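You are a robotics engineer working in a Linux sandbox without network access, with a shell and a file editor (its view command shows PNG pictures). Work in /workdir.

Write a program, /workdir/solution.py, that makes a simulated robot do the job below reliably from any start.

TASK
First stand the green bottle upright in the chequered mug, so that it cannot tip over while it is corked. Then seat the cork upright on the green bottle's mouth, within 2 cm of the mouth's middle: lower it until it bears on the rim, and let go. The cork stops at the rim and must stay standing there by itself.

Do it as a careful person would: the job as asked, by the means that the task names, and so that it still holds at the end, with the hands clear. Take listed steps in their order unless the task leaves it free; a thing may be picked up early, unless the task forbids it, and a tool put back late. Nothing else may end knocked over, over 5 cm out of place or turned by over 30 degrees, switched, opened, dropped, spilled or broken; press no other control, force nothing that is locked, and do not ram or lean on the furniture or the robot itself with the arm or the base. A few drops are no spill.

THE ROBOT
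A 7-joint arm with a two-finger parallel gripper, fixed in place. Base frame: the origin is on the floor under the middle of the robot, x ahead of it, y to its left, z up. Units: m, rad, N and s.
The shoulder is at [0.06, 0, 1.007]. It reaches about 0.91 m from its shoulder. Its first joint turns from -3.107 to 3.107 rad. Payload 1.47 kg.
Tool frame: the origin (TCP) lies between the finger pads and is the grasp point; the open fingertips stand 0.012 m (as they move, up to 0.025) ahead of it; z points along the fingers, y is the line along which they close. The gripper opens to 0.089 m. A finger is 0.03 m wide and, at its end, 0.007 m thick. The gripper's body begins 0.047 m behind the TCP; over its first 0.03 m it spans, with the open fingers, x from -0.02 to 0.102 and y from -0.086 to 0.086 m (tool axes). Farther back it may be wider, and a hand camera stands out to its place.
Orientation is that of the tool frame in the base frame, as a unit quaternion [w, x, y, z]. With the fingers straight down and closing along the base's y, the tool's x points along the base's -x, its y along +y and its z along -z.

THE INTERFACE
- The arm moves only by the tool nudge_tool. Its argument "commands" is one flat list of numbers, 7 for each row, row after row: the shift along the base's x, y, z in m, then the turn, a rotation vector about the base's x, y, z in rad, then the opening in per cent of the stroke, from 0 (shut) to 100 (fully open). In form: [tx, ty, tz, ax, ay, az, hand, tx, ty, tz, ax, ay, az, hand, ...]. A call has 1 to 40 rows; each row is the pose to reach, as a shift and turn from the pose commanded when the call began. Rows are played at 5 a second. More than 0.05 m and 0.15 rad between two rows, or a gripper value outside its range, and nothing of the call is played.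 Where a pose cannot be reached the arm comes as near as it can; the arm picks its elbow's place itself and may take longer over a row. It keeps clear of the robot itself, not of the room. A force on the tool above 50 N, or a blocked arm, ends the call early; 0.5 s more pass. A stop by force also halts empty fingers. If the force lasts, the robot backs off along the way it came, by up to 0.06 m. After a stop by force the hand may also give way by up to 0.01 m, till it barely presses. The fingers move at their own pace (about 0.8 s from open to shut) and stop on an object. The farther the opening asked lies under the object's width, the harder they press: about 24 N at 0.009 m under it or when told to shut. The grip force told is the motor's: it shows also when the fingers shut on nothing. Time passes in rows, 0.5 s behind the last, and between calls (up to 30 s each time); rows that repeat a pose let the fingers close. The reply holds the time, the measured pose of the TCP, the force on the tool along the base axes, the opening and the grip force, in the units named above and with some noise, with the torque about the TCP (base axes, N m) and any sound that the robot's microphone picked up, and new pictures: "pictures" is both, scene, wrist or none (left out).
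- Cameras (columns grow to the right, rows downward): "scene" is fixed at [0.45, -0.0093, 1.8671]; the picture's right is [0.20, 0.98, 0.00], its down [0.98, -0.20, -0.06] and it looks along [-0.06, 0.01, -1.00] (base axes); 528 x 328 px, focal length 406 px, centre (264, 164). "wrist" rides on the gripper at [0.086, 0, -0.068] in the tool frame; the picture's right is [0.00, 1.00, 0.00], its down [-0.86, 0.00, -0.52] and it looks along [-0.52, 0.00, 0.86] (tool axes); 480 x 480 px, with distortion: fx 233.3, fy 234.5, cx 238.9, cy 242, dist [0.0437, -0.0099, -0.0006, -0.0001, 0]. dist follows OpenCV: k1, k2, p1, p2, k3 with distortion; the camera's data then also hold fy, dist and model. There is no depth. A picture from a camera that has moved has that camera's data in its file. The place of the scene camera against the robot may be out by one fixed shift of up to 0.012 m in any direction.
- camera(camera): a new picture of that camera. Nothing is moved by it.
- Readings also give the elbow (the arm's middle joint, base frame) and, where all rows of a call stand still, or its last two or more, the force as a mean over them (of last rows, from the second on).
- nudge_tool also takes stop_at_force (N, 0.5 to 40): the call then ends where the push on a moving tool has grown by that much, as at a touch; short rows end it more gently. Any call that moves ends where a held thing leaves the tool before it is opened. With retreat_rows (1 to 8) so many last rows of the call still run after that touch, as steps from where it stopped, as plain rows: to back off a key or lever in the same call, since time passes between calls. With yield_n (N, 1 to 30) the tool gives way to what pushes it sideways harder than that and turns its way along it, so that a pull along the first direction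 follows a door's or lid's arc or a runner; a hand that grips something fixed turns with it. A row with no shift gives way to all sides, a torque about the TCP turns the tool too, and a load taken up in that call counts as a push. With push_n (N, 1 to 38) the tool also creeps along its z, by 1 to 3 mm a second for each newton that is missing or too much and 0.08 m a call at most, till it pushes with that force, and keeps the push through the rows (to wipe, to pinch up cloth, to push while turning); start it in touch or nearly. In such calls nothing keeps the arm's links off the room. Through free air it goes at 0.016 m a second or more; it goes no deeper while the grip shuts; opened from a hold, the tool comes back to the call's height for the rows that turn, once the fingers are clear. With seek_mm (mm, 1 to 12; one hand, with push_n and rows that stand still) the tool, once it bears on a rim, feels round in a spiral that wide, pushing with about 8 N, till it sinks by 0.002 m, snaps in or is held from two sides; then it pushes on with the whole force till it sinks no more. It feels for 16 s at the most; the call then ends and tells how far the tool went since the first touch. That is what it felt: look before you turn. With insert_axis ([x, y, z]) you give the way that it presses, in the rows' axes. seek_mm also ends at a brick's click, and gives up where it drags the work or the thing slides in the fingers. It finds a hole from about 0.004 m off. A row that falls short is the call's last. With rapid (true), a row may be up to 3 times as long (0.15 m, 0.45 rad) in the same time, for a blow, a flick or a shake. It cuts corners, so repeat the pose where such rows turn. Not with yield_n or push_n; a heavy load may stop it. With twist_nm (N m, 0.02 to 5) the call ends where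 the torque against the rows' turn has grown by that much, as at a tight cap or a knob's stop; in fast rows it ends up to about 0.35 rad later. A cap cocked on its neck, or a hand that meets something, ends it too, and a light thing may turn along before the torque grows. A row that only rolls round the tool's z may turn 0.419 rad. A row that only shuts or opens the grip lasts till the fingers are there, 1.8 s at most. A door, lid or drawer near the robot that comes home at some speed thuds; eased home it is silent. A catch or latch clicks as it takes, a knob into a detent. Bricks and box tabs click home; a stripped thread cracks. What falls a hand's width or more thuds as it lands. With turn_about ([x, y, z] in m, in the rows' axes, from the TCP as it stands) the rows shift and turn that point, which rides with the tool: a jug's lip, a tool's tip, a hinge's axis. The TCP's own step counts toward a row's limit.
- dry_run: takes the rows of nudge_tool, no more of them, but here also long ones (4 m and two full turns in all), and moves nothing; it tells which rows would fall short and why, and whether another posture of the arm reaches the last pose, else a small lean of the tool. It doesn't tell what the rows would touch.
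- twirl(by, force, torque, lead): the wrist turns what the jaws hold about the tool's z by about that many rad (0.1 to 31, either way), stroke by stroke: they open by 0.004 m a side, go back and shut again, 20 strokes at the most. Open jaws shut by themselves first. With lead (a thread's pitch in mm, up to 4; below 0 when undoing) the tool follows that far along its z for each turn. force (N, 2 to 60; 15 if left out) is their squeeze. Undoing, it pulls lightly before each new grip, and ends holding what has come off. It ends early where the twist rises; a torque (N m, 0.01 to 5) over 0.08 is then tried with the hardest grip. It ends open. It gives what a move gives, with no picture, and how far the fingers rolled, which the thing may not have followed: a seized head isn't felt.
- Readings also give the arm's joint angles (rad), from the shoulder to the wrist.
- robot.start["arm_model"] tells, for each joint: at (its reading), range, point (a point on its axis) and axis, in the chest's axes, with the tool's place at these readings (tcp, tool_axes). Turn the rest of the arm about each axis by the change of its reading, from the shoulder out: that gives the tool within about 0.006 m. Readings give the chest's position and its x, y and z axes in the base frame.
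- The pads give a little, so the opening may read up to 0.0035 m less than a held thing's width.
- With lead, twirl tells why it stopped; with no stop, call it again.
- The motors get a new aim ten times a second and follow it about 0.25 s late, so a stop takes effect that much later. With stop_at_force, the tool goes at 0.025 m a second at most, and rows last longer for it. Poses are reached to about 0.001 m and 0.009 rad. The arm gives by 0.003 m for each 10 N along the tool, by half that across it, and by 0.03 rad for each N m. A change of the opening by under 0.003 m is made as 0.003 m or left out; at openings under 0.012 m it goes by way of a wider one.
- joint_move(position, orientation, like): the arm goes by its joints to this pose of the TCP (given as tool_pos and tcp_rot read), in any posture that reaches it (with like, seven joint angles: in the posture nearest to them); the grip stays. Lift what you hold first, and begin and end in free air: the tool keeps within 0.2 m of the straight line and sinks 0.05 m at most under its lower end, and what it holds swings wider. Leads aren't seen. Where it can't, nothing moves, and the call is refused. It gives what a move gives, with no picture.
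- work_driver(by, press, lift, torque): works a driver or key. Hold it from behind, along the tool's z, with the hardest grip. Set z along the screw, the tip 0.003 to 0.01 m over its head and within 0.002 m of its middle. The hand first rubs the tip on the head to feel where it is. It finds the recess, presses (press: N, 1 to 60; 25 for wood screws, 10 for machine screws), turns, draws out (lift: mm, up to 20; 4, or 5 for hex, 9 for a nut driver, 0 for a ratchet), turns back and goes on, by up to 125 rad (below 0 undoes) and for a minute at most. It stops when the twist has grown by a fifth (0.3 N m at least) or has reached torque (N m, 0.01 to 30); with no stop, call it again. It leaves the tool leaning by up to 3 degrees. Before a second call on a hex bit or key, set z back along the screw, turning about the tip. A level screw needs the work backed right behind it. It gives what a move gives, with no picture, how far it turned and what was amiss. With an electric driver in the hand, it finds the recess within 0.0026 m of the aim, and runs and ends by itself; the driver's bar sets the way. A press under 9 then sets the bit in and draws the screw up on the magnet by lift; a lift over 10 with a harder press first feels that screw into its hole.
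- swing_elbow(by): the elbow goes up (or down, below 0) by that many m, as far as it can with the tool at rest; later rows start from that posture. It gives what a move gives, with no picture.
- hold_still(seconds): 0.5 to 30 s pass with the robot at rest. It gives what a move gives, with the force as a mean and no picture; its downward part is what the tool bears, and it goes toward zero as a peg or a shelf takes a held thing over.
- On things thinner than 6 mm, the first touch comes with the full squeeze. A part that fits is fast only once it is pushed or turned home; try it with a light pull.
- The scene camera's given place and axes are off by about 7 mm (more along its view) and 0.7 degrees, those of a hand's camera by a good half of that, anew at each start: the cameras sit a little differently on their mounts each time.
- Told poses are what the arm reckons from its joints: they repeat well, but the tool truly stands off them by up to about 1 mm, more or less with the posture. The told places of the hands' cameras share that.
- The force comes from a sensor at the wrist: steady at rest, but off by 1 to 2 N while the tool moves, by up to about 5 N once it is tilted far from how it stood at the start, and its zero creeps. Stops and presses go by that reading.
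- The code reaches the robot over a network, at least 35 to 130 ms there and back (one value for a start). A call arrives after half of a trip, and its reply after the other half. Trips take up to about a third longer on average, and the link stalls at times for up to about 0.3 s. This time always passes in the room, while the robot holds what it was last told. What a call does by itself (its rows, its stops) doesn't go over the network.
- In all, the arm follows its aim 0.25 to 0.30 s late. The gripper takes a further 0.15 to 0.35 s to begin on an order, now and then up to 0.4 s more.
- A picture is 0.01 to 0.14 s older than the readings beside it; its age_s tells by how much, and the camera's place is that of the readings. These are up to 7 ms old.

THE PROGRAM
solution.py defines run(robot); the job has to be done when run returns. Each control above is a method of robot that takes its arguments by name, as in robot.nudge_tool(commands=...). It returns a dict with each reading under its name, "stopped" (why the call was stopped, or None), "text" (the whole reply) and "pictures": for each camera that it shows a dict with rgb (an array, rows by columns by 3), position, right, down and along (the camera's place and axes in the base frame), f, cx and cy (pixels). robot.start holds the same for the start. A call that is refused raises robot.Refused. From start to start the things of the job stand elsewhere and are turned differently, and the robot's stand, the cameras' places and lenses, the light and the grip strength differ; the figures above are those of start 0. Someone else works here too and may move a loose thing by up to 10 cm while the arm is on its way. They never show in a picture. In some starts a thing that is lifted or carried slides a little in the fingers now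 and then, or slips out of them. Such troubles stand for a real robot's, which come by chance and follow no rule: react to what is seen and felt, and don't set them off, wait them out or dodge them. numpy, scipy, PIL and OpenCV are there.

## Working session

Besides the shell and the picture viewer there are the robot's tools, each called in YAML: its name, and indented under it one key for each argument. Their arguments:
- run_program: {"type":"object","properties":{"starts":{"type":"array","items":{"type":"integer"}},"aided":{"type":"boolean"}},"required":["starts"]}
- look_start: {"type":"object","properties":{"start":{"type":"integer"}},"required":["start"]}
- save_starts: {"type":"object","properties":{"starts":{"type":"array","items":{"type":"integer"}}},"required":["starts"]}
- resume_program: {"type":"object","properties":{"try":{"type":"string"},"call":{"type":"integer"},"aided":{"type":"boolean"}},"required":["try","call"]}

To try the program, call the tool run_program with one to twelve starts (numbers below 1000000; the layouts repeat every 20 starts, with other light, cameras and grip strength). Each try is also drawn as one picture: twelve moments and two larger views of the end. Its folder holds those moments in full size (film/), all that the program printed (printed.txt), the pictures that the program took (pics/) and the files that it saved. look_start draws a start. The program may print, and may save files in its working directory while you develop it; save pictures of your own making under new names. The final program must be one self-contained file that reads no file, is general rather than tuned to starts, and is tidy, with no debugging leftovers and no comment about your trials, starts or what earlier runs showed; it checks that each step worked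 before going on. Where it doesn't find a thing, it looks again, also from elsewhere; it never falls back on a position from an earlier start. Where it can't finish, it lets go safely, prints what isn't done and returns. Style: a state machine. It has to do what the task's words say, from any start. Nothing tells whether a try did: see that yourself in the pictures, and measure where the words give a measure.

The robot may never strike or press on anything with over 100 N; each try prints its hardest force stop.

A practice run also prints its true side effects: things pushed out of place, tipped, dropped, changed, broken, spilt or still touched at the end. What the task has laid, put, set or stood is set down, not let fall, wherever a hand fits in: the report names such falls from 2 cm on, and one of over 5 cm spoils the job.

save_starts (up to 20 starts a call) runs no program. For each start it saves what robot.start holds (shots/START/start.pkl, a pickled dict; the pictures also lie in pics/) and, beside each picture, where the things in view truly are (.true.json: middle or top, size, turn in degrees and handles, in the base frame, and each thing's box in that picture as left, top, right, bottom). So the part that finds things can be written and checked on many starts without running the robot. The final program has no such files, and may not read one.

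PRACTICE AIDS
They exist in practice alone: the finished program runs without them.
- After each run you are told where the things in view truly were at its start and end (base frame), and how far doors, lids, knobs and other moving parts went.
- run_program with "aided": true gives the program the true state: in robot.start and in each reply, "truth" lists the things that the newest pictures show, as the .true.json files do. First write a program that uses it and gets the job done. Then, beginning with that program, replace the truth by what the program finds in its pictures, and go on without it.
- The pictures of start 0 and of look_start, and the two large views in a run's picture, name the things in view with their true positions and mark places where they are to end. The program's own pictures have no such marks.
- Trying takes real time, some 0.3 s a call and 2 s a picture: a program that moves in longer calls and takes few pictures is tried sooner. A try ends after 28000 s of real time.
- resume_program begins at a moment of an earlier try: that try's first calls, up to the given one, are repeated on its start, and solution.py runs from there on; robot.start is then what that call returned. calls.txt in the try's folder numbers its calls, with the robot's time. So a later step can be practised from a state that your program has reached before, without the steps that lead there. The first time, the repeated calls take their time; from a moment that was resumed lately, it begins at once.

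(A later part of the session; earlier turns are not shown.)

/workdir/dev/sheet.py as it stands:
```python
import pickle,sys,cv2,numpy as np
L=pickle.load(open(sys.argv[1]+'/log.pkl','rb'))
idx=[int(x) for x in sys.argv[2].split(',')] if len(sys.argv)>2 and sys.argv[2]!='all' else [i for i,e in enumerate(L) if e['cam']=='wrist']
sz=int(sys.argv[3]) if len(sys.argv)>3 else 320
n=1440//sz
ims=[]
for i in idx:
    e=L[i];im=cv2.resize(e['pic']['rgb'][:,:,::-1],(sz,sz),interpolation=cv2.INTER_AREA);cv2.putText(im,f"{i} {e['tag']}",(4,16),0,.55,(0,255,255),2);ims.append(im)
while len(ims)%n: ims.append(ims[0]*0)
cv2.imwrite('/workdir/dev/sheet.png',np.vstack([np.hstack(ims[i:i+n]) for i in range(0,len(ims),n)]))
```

```bash
cd /workdir; for s in 5 10; do grep -v "^{" runs/003_start$s/printed.txt | sed -n '9,25p' | cut -c1-112| sed 's/ c\[.*//'; done; grep "^{" runs/003_start2/printed.txt | head -1 | sed "s/'truth.*//"; cat > dev/slides.py <<'E'
import pickle,numpy as np,sys,glob
for d in sorted(glob.glob(sys.argv[1])):
    L=pickle.load(open(d+'/log.pkl','rb'));o=[]
    for e in L:
        if e['tag'] in('b_lift','b_near','b_over','b_half','b_in'):
            b=e['truth']['b'];o.append(f"{np.round((b['centre']-e['p'])*1000).astype(int)}t{b['tilt']}w{e['w']*1000:.1f}")
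    print(d[-7:],' '.join(o))
E
python3 dev/slides.py 'runs/003_*'; python3 dev/sheet.py runs/003_start4 2,3,4,5,6,8,9,10,11,12,15,16,17,18,19,20,21,22,23 288
```

```text
go t 14.5 [ 0.4464 -0.249   0.9402] w 0.0887 0.1 F [-0.3, -0.1, 0.2] [0.02, -0.03, 0.01] None
  shot b_at b[0.446, -0.249, 0.862]0 m[0.58, 0.06, 0.758]
grip t 17.0 [ 0.4464 -0.249   0.9404] w 0.0312 27.7 F [-0.2, -0.4, 0.3] [0.06, -0.02, 0.02] None
go t 18.6 [ 0.4453 -0.2488  0.9695] w 0.0312 27.9 F [-0.2, 0.0, -2.5] [0.01, -0.02, 0.0] None
  shot b_lift b[0.444, -0.249, 0.892]0 m[0.58, 0.06, 0.758]
go t 21.1 [ 0.479  -0.172   1.0751] w 0.028 28.3 F [-0.1, -0.1, -2.6] [0.02, -0.01, 0.01] None
go t 23.9 [0.5394 0.0317 1.0749] w 0.028 28.1 F [-0.2, -0.2, -2.9] [0.04, -0.03, 0.0] None
  shot b_near b[0.54, 0.032, 0.991]1 m[0.58, 0.06, 0.758]
go t 25.6 [0.5793 0.06   1.0752] w 0.028 27.1 F [-0.3, -0.1, -2.7] [0.02, -0.05, 0.0] None
  shot b_over b[0.58, 0.06, 0.991]1 m[0.58, 0.06, 0.758]
go t 28.4 [0.5791 0.0598 1.03  ] w 0.028 27.6 F [-0.3, 0.0, -2.8] [0.0, -0.05, -0.01] None
  shot b_half b[0.579, 0.06, 0.946]1 m[0.58, 0.06, 0.758]
go t 32.5 [0.5796 0.0596 0.9571] w 0.028 28.2 F [-0.2, -0.2, -1.9] [0.03, -0.01, 0.02] stopped in row 9: the for
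  shot b_in b[0.58, 0.06, 0.871]1 m[0.58, 0.06, 0.758]
still t 34.0 [0.5797 0.0596 0.9571] w 0.028 27.4 F [-0.2, -0.1, -2.5] [0.01, -0.02, 0.01] None
grip t 35.8 [0.5792 0.0594 0.9572] w 0.0625 0.0 F [0.0, -0.1, 0.0] [0.01, 0.0, 0.01] None
go t 37.9 [0.5512 0.0404 1.0406] w 0.0887 0.1 F [-0.3, 0.0, -0.2] [0.02, -0.04, -0.01] None
go t 18.7 [ 0.6622 -0.2193  0.9406] w 0.0887 0.2 F [0.4, 0.1, -0.3] [-0.04, 0.04, -0.01] None
  shot b_at b[0.662, -0.219, 0.862]0 m[0.58, 0.06, 0.758]
grip t 21.0 [ 0.6621 -0.2193  0.9408] w 0.0313 28.3 F [0.5, 0.5, 0.0] [-0.1, 0.04, -0.02] None
go t 22.6 [ 0.6623 -0.2185  0.9692] w 0.0313 27.9 F [0.4, 0.2, -3.3] [-0.05, 0.03, -0.02] None
  shot b_lift b[0.662, -0.218, 0.891]1 m[0.58, 0.06, 0.758]
go t 24.9 [ 0.6418 -0.1495  1.0753] w 0.0313 27.7 F [0.5, 0.3, -3.2] [-0.06, 0.06, -0.03] None
go t 27.6 [0.5389 0.0317 1.0753] w 0.0313 27.5 F [0.3, 0.0, -3.1] [-0.02, 0.02, 0.0] None
  shot b_near b[0.539, 0.032, 0.997]0 m[0.58, 0.06, 0.758]
go t 29.1 [0.5802 0.0603 1.0744] w 0.0279 28.3 F [0.0, 0.0, -2.9] [-0.01, 0.01, -0.01] None
  shot b_over b[0.581, 0.061, 0.989]1 m[0.58, 0.06, 0.758]
go t 31.8 [0.5798 0.0603 1.0297] w 0.0279 27.7 F [0.3, 0.1, -2.7] [-0.04, 0.05, -0.01] None
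  shot b_half b[0.581, 0.06, 0.945]1 m[0.58, 0.06, 0.758]
go t 35.9 [0.5808 0.06   0.9559] w 0.0279 27.9 F [0.5, 0.1, -2.3] [-0.02, 0.04, -0.01] stopped in row 9: the for
  shot b_in b[0.582, 0.06, 0.871]1 m[0.58, 0.06, 0.758]
still t 37.2 [0.5801 0.0595 0.956 ] w 0.0279 28.1 F [0.3, 0.1, -2.9] [-0.02, 0.05, 0.0] None
grip t 39.0 [0.5801 0.0603 0.9556] w 0.0623 0.0 F [0.2, 0.2, -0.3] [-0.06, 0.03, -0.01] None
go t 41.0 [0.552  0.0403 1.0388] w 0.0883 0.1 F [0.5, 0.3, -0.5] [-0.05, 0.06, 0.0] None
{'stopped': None, 'text': 'would fall short: row 1 (row 1: the arm is stretched; short by 0.365 m and 0.0 rad; no clear posture reaches the last pose from here)', 'would fall short': 'row 1 (row 1: the arm is stretched; short by 0.365 m and 0.0 rad; no clear posture reaches the last pose from here)', 
_start0 [  0   1 -78]t0w31.5 [  0   1 -78]t0w31.5 [  0   1 -78]t0w31.5 [  1   2 -81]t0w29.7 [  1   3 -85]t1w28.1
_start1 [  0  -1 -77]t0w32.3 [  0  -1 -78]t0w32.3 [  0   0 -78]t0w32.3 [  0   0 -77]t0w32.3 [  0   0 -77]t0w32.1
start10 [  0   1 -78]t1w31.3 [  0   0 -78]t0w31.3 [  1   1 -85]t1w27.9 [  1   0 -85]t1w27.9 [  1   0 -85]t1w27.9
start11 [  0   0 -78]t0w31.2 [  0   1 -77]t0w31.2 [ -1   0 -78]t0w31.2 [ -1   0 -78]t0w31.2 [  0   0 -77]t1w31.2
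_start2 [  0   0 -78]t0w32.4 [ 252 -175 -213]t0w0.0
_start3 [  0   0 -78]t0w31.2 [  1  -1 -79]t0w31.2 [  0   1 -78]t0w31.2 [  1   0 -79]t0w31.2 [  0   0 -78]t0w31.2
_start4 [  1   0 -77]t0w32.4 [  0   0 -78]t0w32.4 [  0   0 -77]t0w32.4 [  0   0 -77]t0w32.4 [  0   0 -77]t0w32.4
_start5 [ -1   0 -78]t0w31.2 [  1   0 -84]t1w28.0 [  1   0 -84]t1w28.0 [  0   0 -84]t1w28.0 [  0   0 -86]t1w28.0
_start6 [  0   1 -76]t0w33.7 [  0   1 -76]t0w33.7 [  0   1 -77]t0w33.7 [  1   1 -76]t0w33.7 [  0   1 -76]t0w33.7
_start7 [  1   1 -78]t0w30.4 [  0   2 -79]t0w30.4 [ -1   1 -79]t0w30.4 [ -1   1 -78]t0w30.4 [ -1   2 -78]t0w30.4
_start8 [  0   0 -78]t1w31.3 [ -1   0 -77]t1w31.3 [ -1   0 -78]t1w31.3 [ -1   1 -78]t1w31.3 [  0   0 -78]t1w31.3
_start9 [  0   0 -78]t0w30.8 [  1   0 -78]t0w30.8 [  1  -1 -78]t0w30.8 [  1  -1 -77]t0w30.8 [  0  -1 -78]t0w30.8
```

View /workdir/dev/sheet.png

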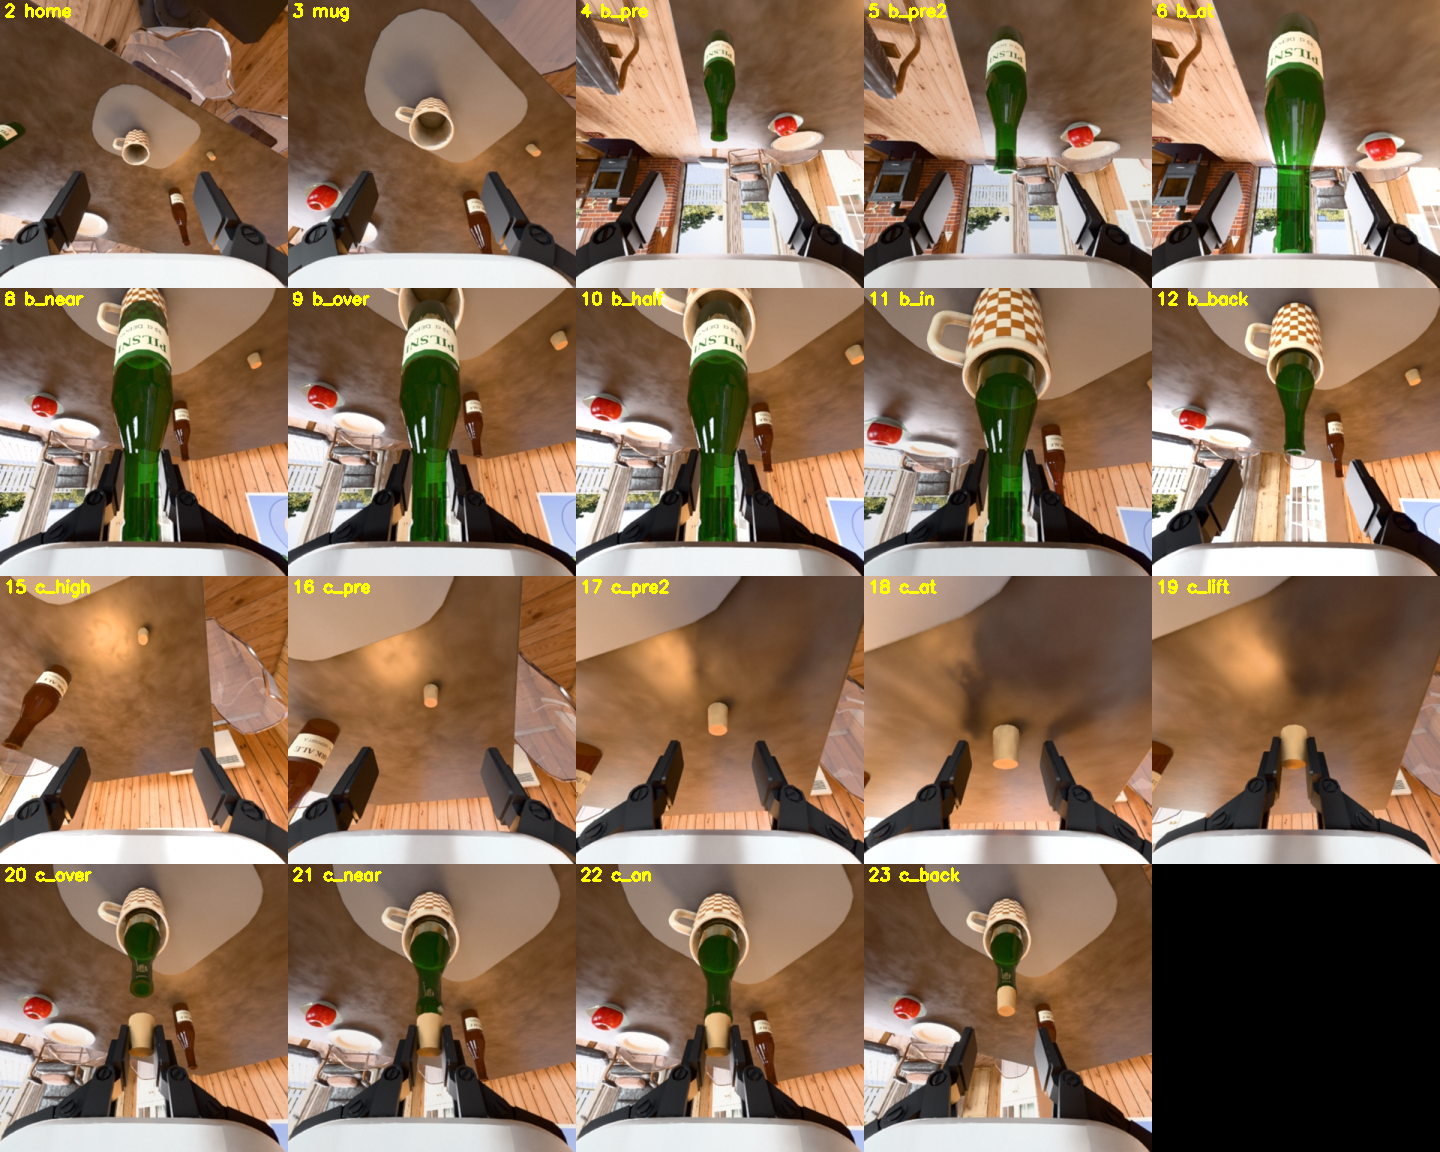

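```bash
cd /workdir; python3 - <<'E'
import pickle,cv2,numpy as np
L=pickle.load(open('runs/003_start3/log.pkl','rb'))
print([(i,e['tag']) for i,e in enumerate(L)])
def crop(i,x0,y0,w,h,k): return cv2.resize(L[i]['pic']['rgb'][y0:y0+h,x0:x0+w,::-1],None,fx=k,fy=k,interpolation=cv2.INTER_CUBIC)
a=crop(3,0,260,480,200,3)
a=np.clip((a/255.)**.6*255,0,255).astype(np.uint8)
b=np.hstack([crop(5,180,20,120,300,2)[:600],crop(18,190,230,100,100,6),crop(20,190,130,100,100,6)])
cv2.imwrite('dev/z.png',np.vstack([a,b]))
E
```

```text
[(0, 'start'), (1, 'start'), (2, 'home'), (3, 'mug'), (4, 'b_pre'), (5, 'b_pre2'), (6, 'b_at'), (7, 'b_lift'), (8, 'b_near'), (9, 'b_over'), (10, 'b_half'), (11, 'b_in'), (12, 'b_back'), (13, 'b_top'), (14, 'b_top'), (15, 'c_high'), (16, 'c_pre'), (17, 'c_pre2'), (18, 'c_at'), (19, 'c_lift'), (20, 'c_over'), (21, 'c_near'), (22, 'c_on'), (23, 'c_back')]
```

View /workdir/dev/z.png

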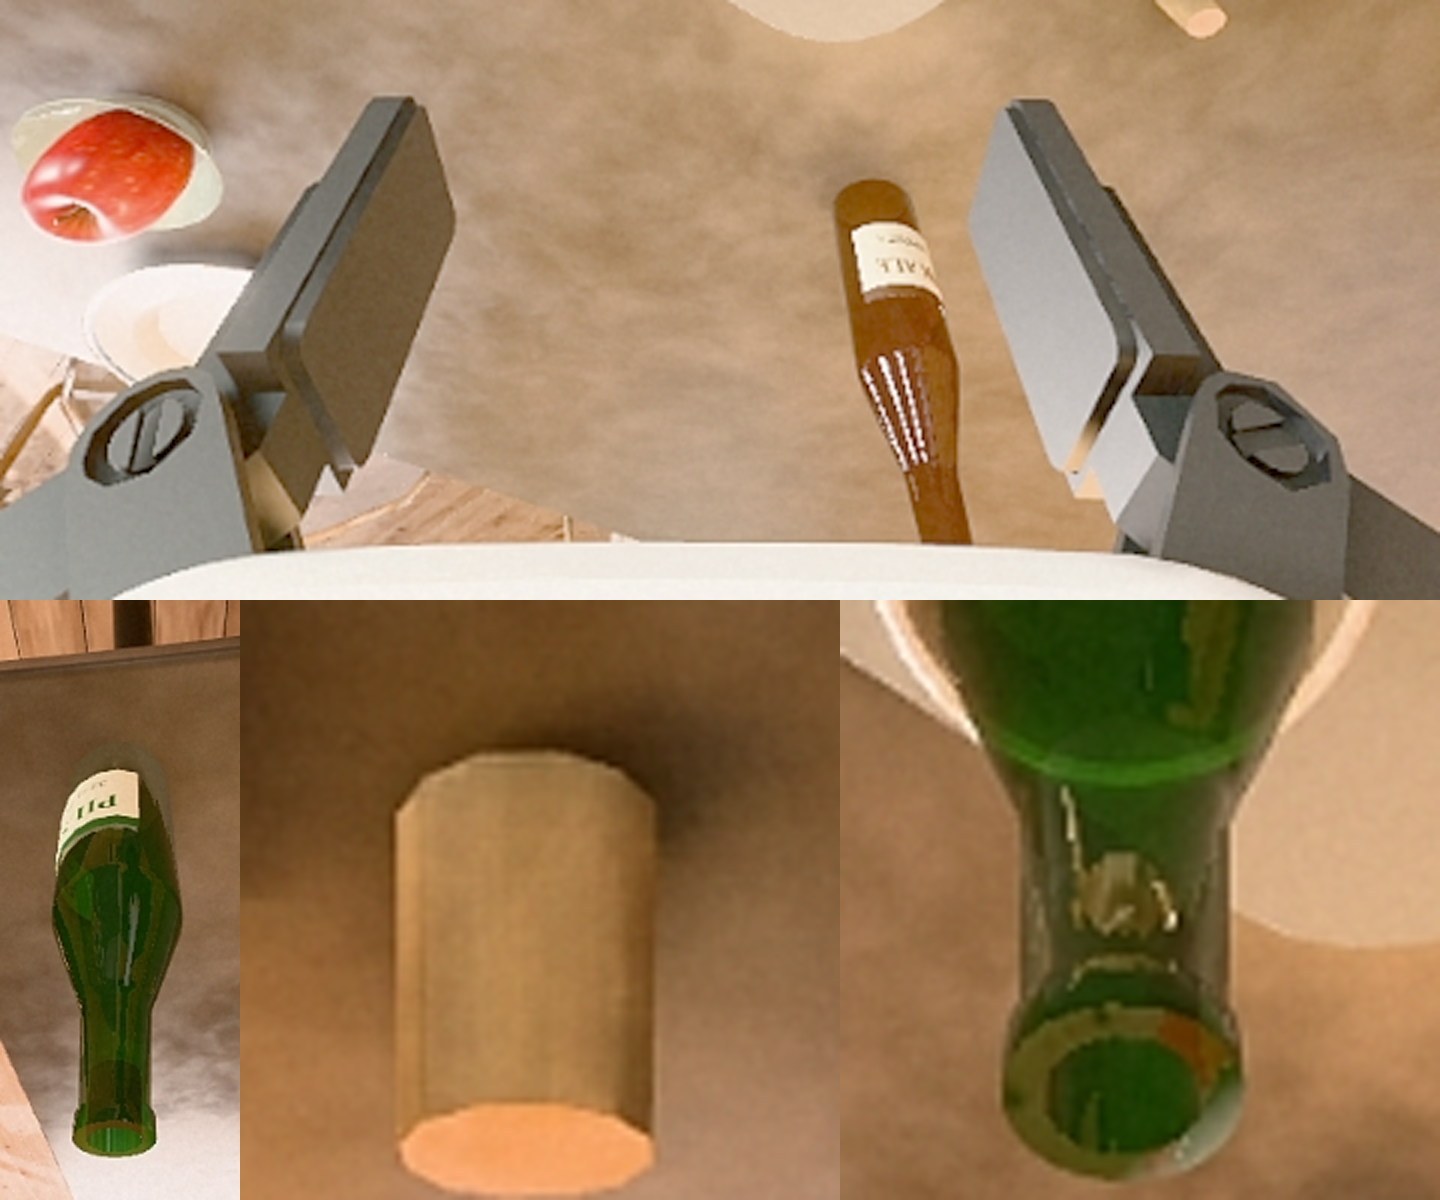

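```bash
cd /workdir/dev; cat > vis.py <<'E'
import cv2, numpy as np, pickle, glob
from scipy.spatial.transform import Rotation as Rot
UP=np.array([0,0,1.])
def unit(v): return v/np.maximum(np.linalg.norm(v,axis=-1,keepdims=True),1e-12)
class View:
    def __init__(s,pic,mount=np.zeros(6)):
        s.pic=pic;s.rgb=pic['rgb']
        s.A0=np.array([pic['right'],pic['down'],pic['along']],float).T
        u,_,vt=np.linalg.svd(s.A0);s.A0=u@vt
        s.p0=np.array(pic['position'],float)
        s.f=np.array([pic['f'],pic.get('fy',pic['f'])]);s.c=np.array([pic['cx'],pic['cy']])
        s.dist=np.array(pic.get('dist',np.zeros(5)))
        s.img=cv2.GaussianBlur(np.log(s.rgb.astype(np.float32)+25),(0,0),.7)
        s.set(mount)
    def set(s,m):
        s.eye=s.p0+s.A0@m[:3];s.A=s.A0@Rot.from_rotvec(m[3:]).as_matrix();return s
    def project(s,P):
        q=(P-s.eye)@s.A;z=np.maximum(q[...,2],1e-3);x=np.clip(q[...,0]/z,-1.6,1.6);y=np.clip(q[...,1]/z,-1.6,1.6)
        k1,k2,p1,p2,k3=s.dist;r=x*x+y*y;g=1+r*(k1+r*(k2+r*k3))
        return np.stack([x*g+2*p1*x*y+p2*(r+2*x*x),y*g+p1*(r+2*y*y)+2*p2*x*y],-1)*s.f+s.c-.5
    def sample(s,img,uv):
        return cv2.remap(img,uv.astype(np.float32),None,cv2.INTER_LINEAR,borderMode=cv2.BORDER_REPLICATE)
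    def inside(s,uv,m=3):
        h,w=s.rgb.shape[:2];return (uv[...,0]>m)&(uv[...,0]<w-m)&(uv[...,1]>m)&(uv[...,1]<h-m)
def load(d): return pickle.load(open(d+'/log.pkl','rb'))
def ring(c,r,n=60):
    a=np.arange(n)*2*np.pi/n;return c+r*np.c_[np.cos(a),np.sin(a),0*a]
def unwrap(v,base,H,W=.05,res=.00025):
    """picture on the upright plane through the axis that faces the camera"""
    side=unit(np.cross(UP,v.eye-base));h=np.arange(H+.02,-.02,-res);w=np.arange(-W,W,res)
    return v.sample(v.rgb,v.project(base+h[:,None,None]*UP+w[None,:,None]*side))
E
python3 - <<'E'
from vis import *
ims=[]
for s,i in((1,5),(6,5),(4,6),(0,6)):
    L=load(f'../runs/003_start{s}');e=L[i];v=View(e['pic']);b=np.r_[e['truth']['b']['centre'][:2],.75]
    im=unwrap(v,b,.225,.04,.0003)[:,:,::-1].copy()
    for h in range(0,230,10):
        y=int((.245-h/1000)/.0003);cv2.line(im,(0,y),(12,y),(0,255,255),1);cv2.putText(im,str(h),(14,y+4),0,.35,(0,255,255))
    ims.append(im)
L=load('../runs/003_start3');e=L[3];v=View(e['pic']);m=np.r_[e['truth']['m']['top'][:2],.852]
g=np.arange(-.055,.055,.00025);P=m+np.stack([*np.meshgrid(g,g),np.zeros((len(g),)*2)],-1)
a=v.sample(v.rgb,v.project(P))[:,:,::-1].copy()
for r in(.036,.043): cv2.circle(a,(220,220),int(r/.00025),(255,0,0),1)
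e=L[12];v=View(e['pic']);b=v.sample(v.rgb,v.project(P))[:,:,::-1].copy()
for r in(.036,.043): cv2.circle(b,(220,220),int(r/.00025),(255,0,0),1)
c=np.vstack([a,b]);c=np.pad(c,((0,ims[0].shape[0]-c.shape[0]),(0,0),(0,0)))
cv2.imwrite('z.png',np.hstack(ims+[c]))
E
```

```text
(no output)
```

View /workdir/dev/z.png

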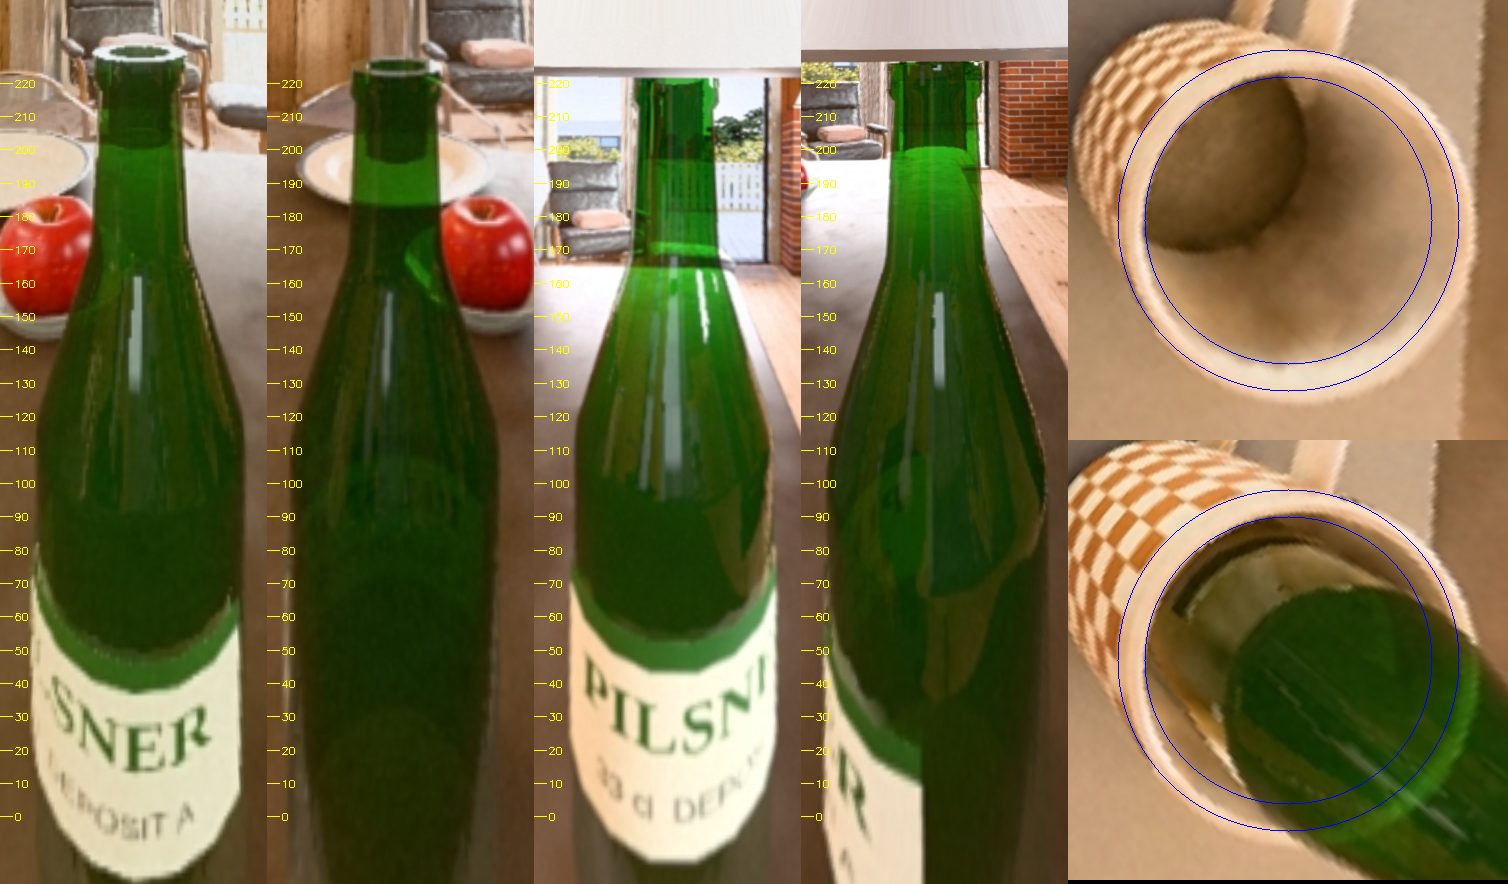

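```bash
cd /workdir/dev; cat >> vis.py <<'E'

def frame(axis):
    a=unit(np.cross(axis,[1,0,0] if abs(axis[0])<.8 else [0,1,0]));return a,np.cross(axis,a)
def pierces(prof,base,axis,eye,P,before=True,margin=.0004):
    """rays from the eye through P: do they cut the solid before (or anywhere)"""
    d=unit(P-eye);L=prof[-1,1]+2*prof[:,0].max()
    t=np.linspace(-1,0 if before else 1,81);t=np.sign(t)*t*t*L
    Q=P[:,None]+t[None,:,None]*d[:,None]-base
    h=Q@axis;r=np.linalg.norm(Q-h[...,None]*axis,axis=-1)
    return ((r<np.interp(h,prof[:,1],prof[:,0])-margin)&(h>margin)&(h<prof[-1,1]-margin)).any(1)
def outline(prof,base,axis,eye,step):
    e=eye-base;eh=e@axis;rad=e-eh*axis;d=np.linalg.norm(rad);u=rad/max(d,1e-9);w=np.cross(axis,u)
    rows=[]
    for k in range(len(prof)-1):
        (r0,h0),(r1,h1)=prof[k],prof[k+1];sl=(r1-r0)/(h1-h0);c=(r0+sl*(eh-h0))/d
        if abs(c)<1:
            n=max(1,int((h1-h0)/step))
            for f in (np.arange(n)+.5)/n:
                for sg in(1,-1): rows.append((k,f,sg*np.arccos(c),0))
    for k,f in((0,0),(len(prof)-2,1)):
        n=int(2*np.pi*prof[k+f,0]/step*1.5)
        rows+=[(k,f,a,1) for a in np.arange(n)*2*np.pi/n]
    rows=np.array(rows)
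    def pts(prof):
        k=rows[:,0].astype(int);rh=prof[k]+(prof[k+1]-prof[k])*rows[:,1:2];o=np.cos(rows[:,2:3])*u+np.sin(rows[:,2:3])*w
        dd=prof[k+1]-prof[k]
        T=np.where(rows[:,3:]>0,np.cross(axis,o),unit(dd[:,:1]*o+dd[:,1:]*axis))
        return base+rh[:,:1]*o+rh[:,1:]*axis,T
    P,T=pts(prof)
    ok=~pierces(prof,base,axis,eye,P)&((rows[:,3]>0)|~pierces(prof,base,axis,eye,P,False))
    rows=rows[ok]
    return P[ok],T[ok],lambda pr:pts(pr)[0]
def rim(c,radii,n=48):
    a=np.arange(n)*2*np.pi/n;o=np.c_[np.cos(a),np.sin(a),0*a]
    return np.vstack([c+r*o for r in radii]),np.vstack([np.cross(UP,o)]*len(radii))
def edges(v,P,T,reach):
    uv=v.project(P);t=unit(v.project(P+1e-4*T)-uv);n=t[:,::-1]*[1,-1]
    s=np.arange(-reach-1,reach+1.01,.5)
    c=sum(v.sample(v.img,uv[:,None]+s[None,:,None]*n[:,None]+k*t[:,None]) for k in(-1.5,0,1.5))/3
    g=np.linalg.norm(c[:,3:-1]-c[:,1:-3],axis=-1)
    return uv,n,s[2:-2],g
def peaks(s,g,d,sig):
    w=g**3*np.exp(-.5*((s-d[:,None])/sig)**2);t=(w*s).sum(1)/(w.sum(1)+1e-12)
    i=np.clip(np.round((t-s[0])*2).astype(int),0,len(s)-1);return t,g[np.arange(len(g)),i]
E
cat > joint.py <<'E'
from vis import *
from scipy.optimize import least_squares
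import sys
np.set_printoptions(precision=2,suppress=True,linewidth=170)
def shapes(x):
    x=x/1000
    return np.array([[x[0],0],[x[0],x[1]],[x[2],x[3]],[x[4],.214],[x[5],.216],[x[5],.225]]),np.array([[x[6],0],[x[7],.03]]),(x[8],x[9]),x[10]
x0=np.array([30,120,14,168,12.5,13.5,12,10,44,38,852.])
runs=sorted(glob.glob('../runs/003_*'));Ls=[load(r) for r in runs];Ls=[[e for e in L if e['cam']=='wrist' and e['tag'] in('mug','home','b_pre','b_pre2','b_at','c_pre','c_pre2','c_at')] for L in Ls]
for L in Ls:
    for e in L: e['v']=View(e['pic'])
M=np.zeros((len(runs),6));x=x0.copy();SC=np.r_[[.001]*3,[.001]*3]
rng=np.random.default_rng(0)
for it in range(4):
    B,C,RR,Z=shapes(x);obs=[]
    for ri,L in enumerate(Ls):
        for e in L:
            v=e['v'].set(M[ri]*SC);T_=e['truth']
            if e['tag'] in('mug','home'):
                c=np.array(T_['m']['top'][:2]);P,T=rim(np.r_[c,Z],RR);fn=lambda S,c=c:rim(np.r_[c,S[3]],S[2])[0]
            elif e['tag'][0]=='b':
                P,T,f=outline(B,np.r_[T_['b']['centre'][:2],.75],UP,v.eye,.004);fn=lambda S,f=f:f(S[0])
            else:
                if e['tag']=='c_pre2' and T_['c']['centre']!=L[-1]['truth']['c']['centre']: continue
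                P,T,f=outline(C,np.r_[T_['c']['centre'][:2],.75],UP,v.eye,.002);fn=lambda S,f=f:f(S[1])
            uv,n,s,g=edges(v,P,T,14 if it==0 else 5);ok=v.inside(uv)&(uv[:,1]<400)
            J=np.stack([((v.project(P+1e-3*a)-uv)*n).sum(1) for a in np.eye(3)],1)
            D=rng.normal(size=(3000,3))*(3.5 if it==0 else .7);d=D@J.T;sat=g/(g+.1)
            sc=(sat[np.arange(len(g)),np.clip(np.round((d-s[0])*2).astype(int),0,len(s)-1)]*ok).sum(1);d=d[sc.argmax()]
            for sig in(1.2,1,1): d,st=peaks(s,g,d,sig)
            obs.append((ri,v,fn,uv+n*d[:,None],n,ok*st/(st+.1),e['tag']))
    def res(x,ri,m):
        S=shapes(x);return [((v.set(m*SC).project(fn(S))-t)*n).sum(1)*w for r,v,fn,t,n,w,_ in obs if r==ri]
    def allres(z):
        return np.concatenate([np.concatenate(res(z[:11],ri,z[11+6*ri:17+6*ri])) for ri in range(len(runs))]+[(z[11:].reshape(-1,6)/[3,3,3,5,5,5]).ravel()*2,z[11:].reshape(-1,6).mean(0)*3])
    r=least_squares(allres,np.r_[x,M.ravel()],loss='soft_l1',f_scale=.4,max_nfev=8);x=r.x[:11];M=r.x[11:].reshape(-1,6)
    print(x,np.median(abs(r.fun)))
for ri,r in enumerate(runs): print(r[-7:],M[ri],np.array([np.median(abs(q)) for q in res(x,ri,M[ri])]))
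pickle.dump(dict(zip(runs,M*SC)),open('mounts.pkl','wb'))
E
time python3 joint.py
```

```text
[ 29.11 120.25  13.56 169.29  11.57  12.88  11.75   9.67  43.65  39.78 853.49] 0.4223779707192835
[ 29.16 120.22  13.49 169.88  11.45  13.13  11.92   9.88  42.08  40.91 856.84] 0.30605358744369504
[ 29.19 120.18  13.48 170.02  11.46  13.19  11.96   9.91  41.42  41.25 857.61] 0.30179480151483745
[ 29.17 120.15  13.48 170.11  11.47  13.2   11.96   9.91  41.33  41.3  857.64] 0.30160163303739945
_start0 [-0.4   2.18  4.48 -4.93 10.56 -5.23] [0.36 0.56 0.37 0.48 0.74 0.35 0.23 0.52]
_start1 [ 0.86 -2.88  6.37  3.79  4.92 -2.01] [0.38 0.36 0.24 0.48 0.62 0.18 0.27 0.32]
start10 [ 1.36 -1.63 -0.85 -1.76 -0.87 -0.95] [0.46 0.48 0.4  0.27 0.46 0.12 0.22 0.12]
start11 [-0.11  3.5   5.16 -2.89 -0.02 -4.69] [0.37 0.53 0.24 0.25 0.3  0.24 0.4  0.13 0.19]
_start2 [-0.2   0.59  0.8   0.09  7.88  0.3 ] [0.3  0.58 0.36 0.2  0.52]
_start3 [ 0.72 -3.29 -4.59 -2.1  -0.29 -4.65] [0.29 0.32 0.32 0.39 0.42 0.17 0.16 0.18]
_start4 [ 0.89  2.17 -5.54  5.1   3.05 -5.51] [0.25 0.46 0.56 0.51 0.51 0.26 0.2  0.38]
_start5 [ 1.16  0.45 -7.57 -1.39  4.94 -6.35] [0.28 0.37 0.37 0.46 0.51 0.15 0.28 0.21]
_start6 [-1.05  0.    4.1  -2.81 -3.54 -6.56] [0.35 0.37 0.26 0.33 0.38 0.14 0.16 0.19]
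_start7 [ 0.36  8.35 -5.66  1.39 -1.11  3.02] [0.33 0.71 0.19 0.23 0.25 0.13 0.15 0.14]
_start8 [ -1.6    0.62  -9.58  -4.61   9.26 -14.13] [0.32 0.34 0.46 0.42 0.38 0.26 0.28 0.15]
_start9 [-4.26  1.73  2.9   1.29  0.25 -4.27] [0.3  0.48 0.32 0.37 0.45 0.18 0.2  0.18]
real	0m20.683s
user	0m25.510s
sys	0m0.487s
```

```bash
cd /workdir/dev; sed -i "s/e\['tag'\] in('mug','home','b_pre'/e['tag'] in('b_pre'/; s/x\[8\],x\[9\]),x\[10\]/.044,.038),.852/" joint.py; python3 joint.py | tail -13 | cut -c1-60; python3 - <<'E'
from vis import *
M=pickle.load(open('mounts.pkl','rb'));rows=[]
for s in(0,1,7,8,6):
    r=f'../runs/003_start{s}';L=load(r);ims=[]
    for tag in('mug','b_near','b_over','b_half','b_back'):
        e=[e for e in L if e['tag']==tag][0];v=View(e['pic'],M[r]);m=np.r_[e['truth']['m']['top'][:2],.852]
        g=np.arange(-.056,.056,.0005);P=m+np.stack([*np.meshgrid(g,g),np.zeros((len(g),)*2)],-1)
        a=v.sample(v.rgb,v.project(P))[:,:,::-1].copy()
        for rr in(.038,.044):
            for t in np.arange(24)*np.pi/12: a[int(112.5+rr/.0005*np.sin(t)),int(112.5+rr/.0005*np.cos(t))]=(255,0,0)
        ims.append(a)
    rows.append(np.hstack(ims))
cv2.imwrite('z.png',cv2.resize(np.vstack(rows),None,fx=1.1,fy=1.1))
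E
```

```text
[   29.12   120.17    13.42   170.12    11.41    13.13    11
_start0 [ 0.16  2.47  5.02 -3.45  6.52 -1.82] [0.36 0.46 0.9
_start1 [ 1.25 -1.97  7.19  9.23  1.97  0.72] [0.24 0.47 0.5
start10 [ 1.96 -0.92 -0.1   2.37 -4.79  3.03] [0.4  0.28 0.4
start11 [ 0.57  3.94  5.8  -0.06 -4.87 -0.19] [0.3  0.24 0.3
_start2 [-0.09  0.48  0.76 -1.17  6.89  0.85] [0.31 0.2  0.5
_start3 [ 0.81 -2.69 -3.81  1.2  -0.85 -3.7 ] [0.29 0.42 0.3
_start4 [ 1.94  2.19 -5.04  4.73 -3.64  0.26] [0.64 0.54 0.7
_start5 [ 1.84  0.68 -7.22 -0.32  0.4  -1.48] [0.32 0.4  0.4
_start6 [-1.    0.47  4.66  0.06 -3.92 -6.15] [0.24 0.33 0.3
_start7 [ 0.3   8.41 -5.24  1.28 -0.71  2.77] [0.2  0.23 0.2
_start8 [ -1.59   1.26  -8.92  -0.92   9.19 -13.6 ] [0.35 0.
_start9 [-3.69  1.91  3.23  2.27 -3.62 -0.24] [0.31 0.38 0.4
```

View /workdir/dev/z.png

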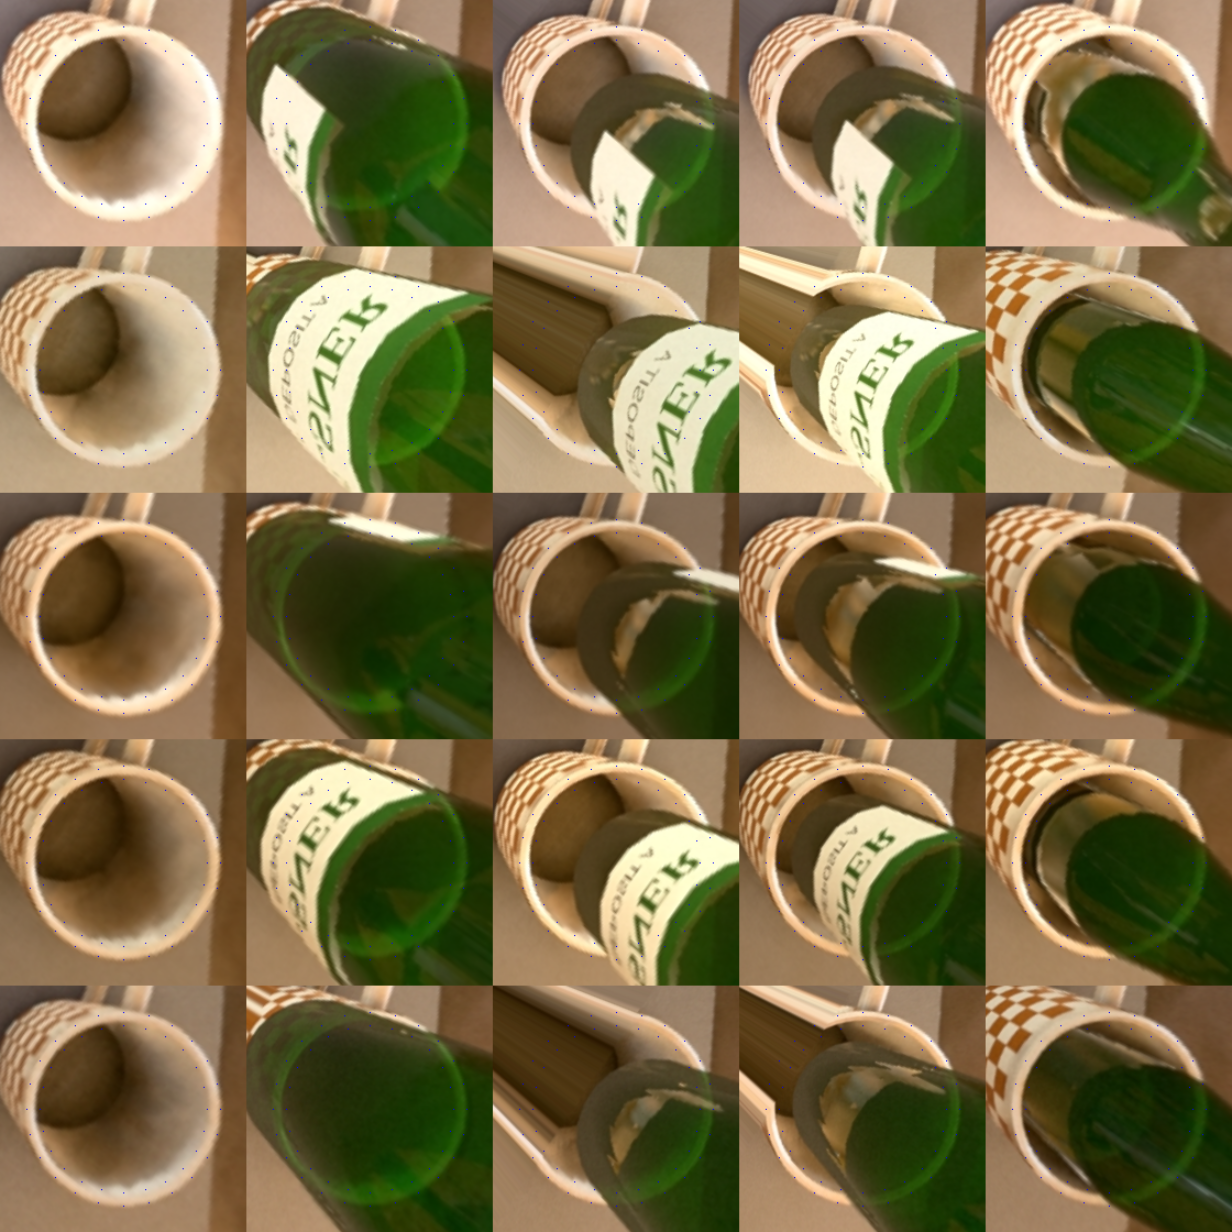

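```bash
cd /workdir/dev; python3 - <<'E'
from vis import *
M=pickle.load(open('mounts.pkl','rb'));rows=[]
# picture laid on the planes x=+0.015 (finger's side) and y=+w/2 (pad face), tool axes
for s in(7,8,1):
    r=f'../runs/003_start{s}';L=load(r);e=L[3];v=View(e['pic'],M[r]);w=e['w']/2;ims=[]
    z=np.arange(.025,-.055,-.0002)
    for kind in range(4):
        sg=1 if kind%2 else -1
        if kind<2:
            g=np.arange(w-.02,w+.035,.0002);G,Z=np.meshgrid(g,z);Q=np.stack([G*0+.015,sg*G,Z],-1)
        else:
            g=np.arange(-.03,.03,.0002);G,Z=np.meshgrid(g,z);Q=np.stack([G,G*0+sg*w,Z],-1)
        a=v.sample(v.rgb,v.project(e['p']+Q@e['R'].T))[:,:,::-1];a=((a/255.)**.55*255).astype(np.uint8).copy()
        for zz in np.arange(.02,-.055,-.005):
            for gg in (np.arange(w-.02,w+.035,.005) if kind<2 else np.arange(-.03,.03,.005)):
                cv2.circle(a,(int((gg-g[0])/.0002),int((.025-zz)/.0002)),1,(0,0,255) if abs(zz)<1e-6 or abs(gg-(w if kind<2 else 0))<1e-6 else (255,0,0),-1)
        ims.append(a)
    rows.append(np.hstack(ims))
n=min(r.shape[1] for r in rows);cv2.imwrite('z.png',np.vstack([r[:,:n] for r in rows]))
E
```

```text
(no output)
```

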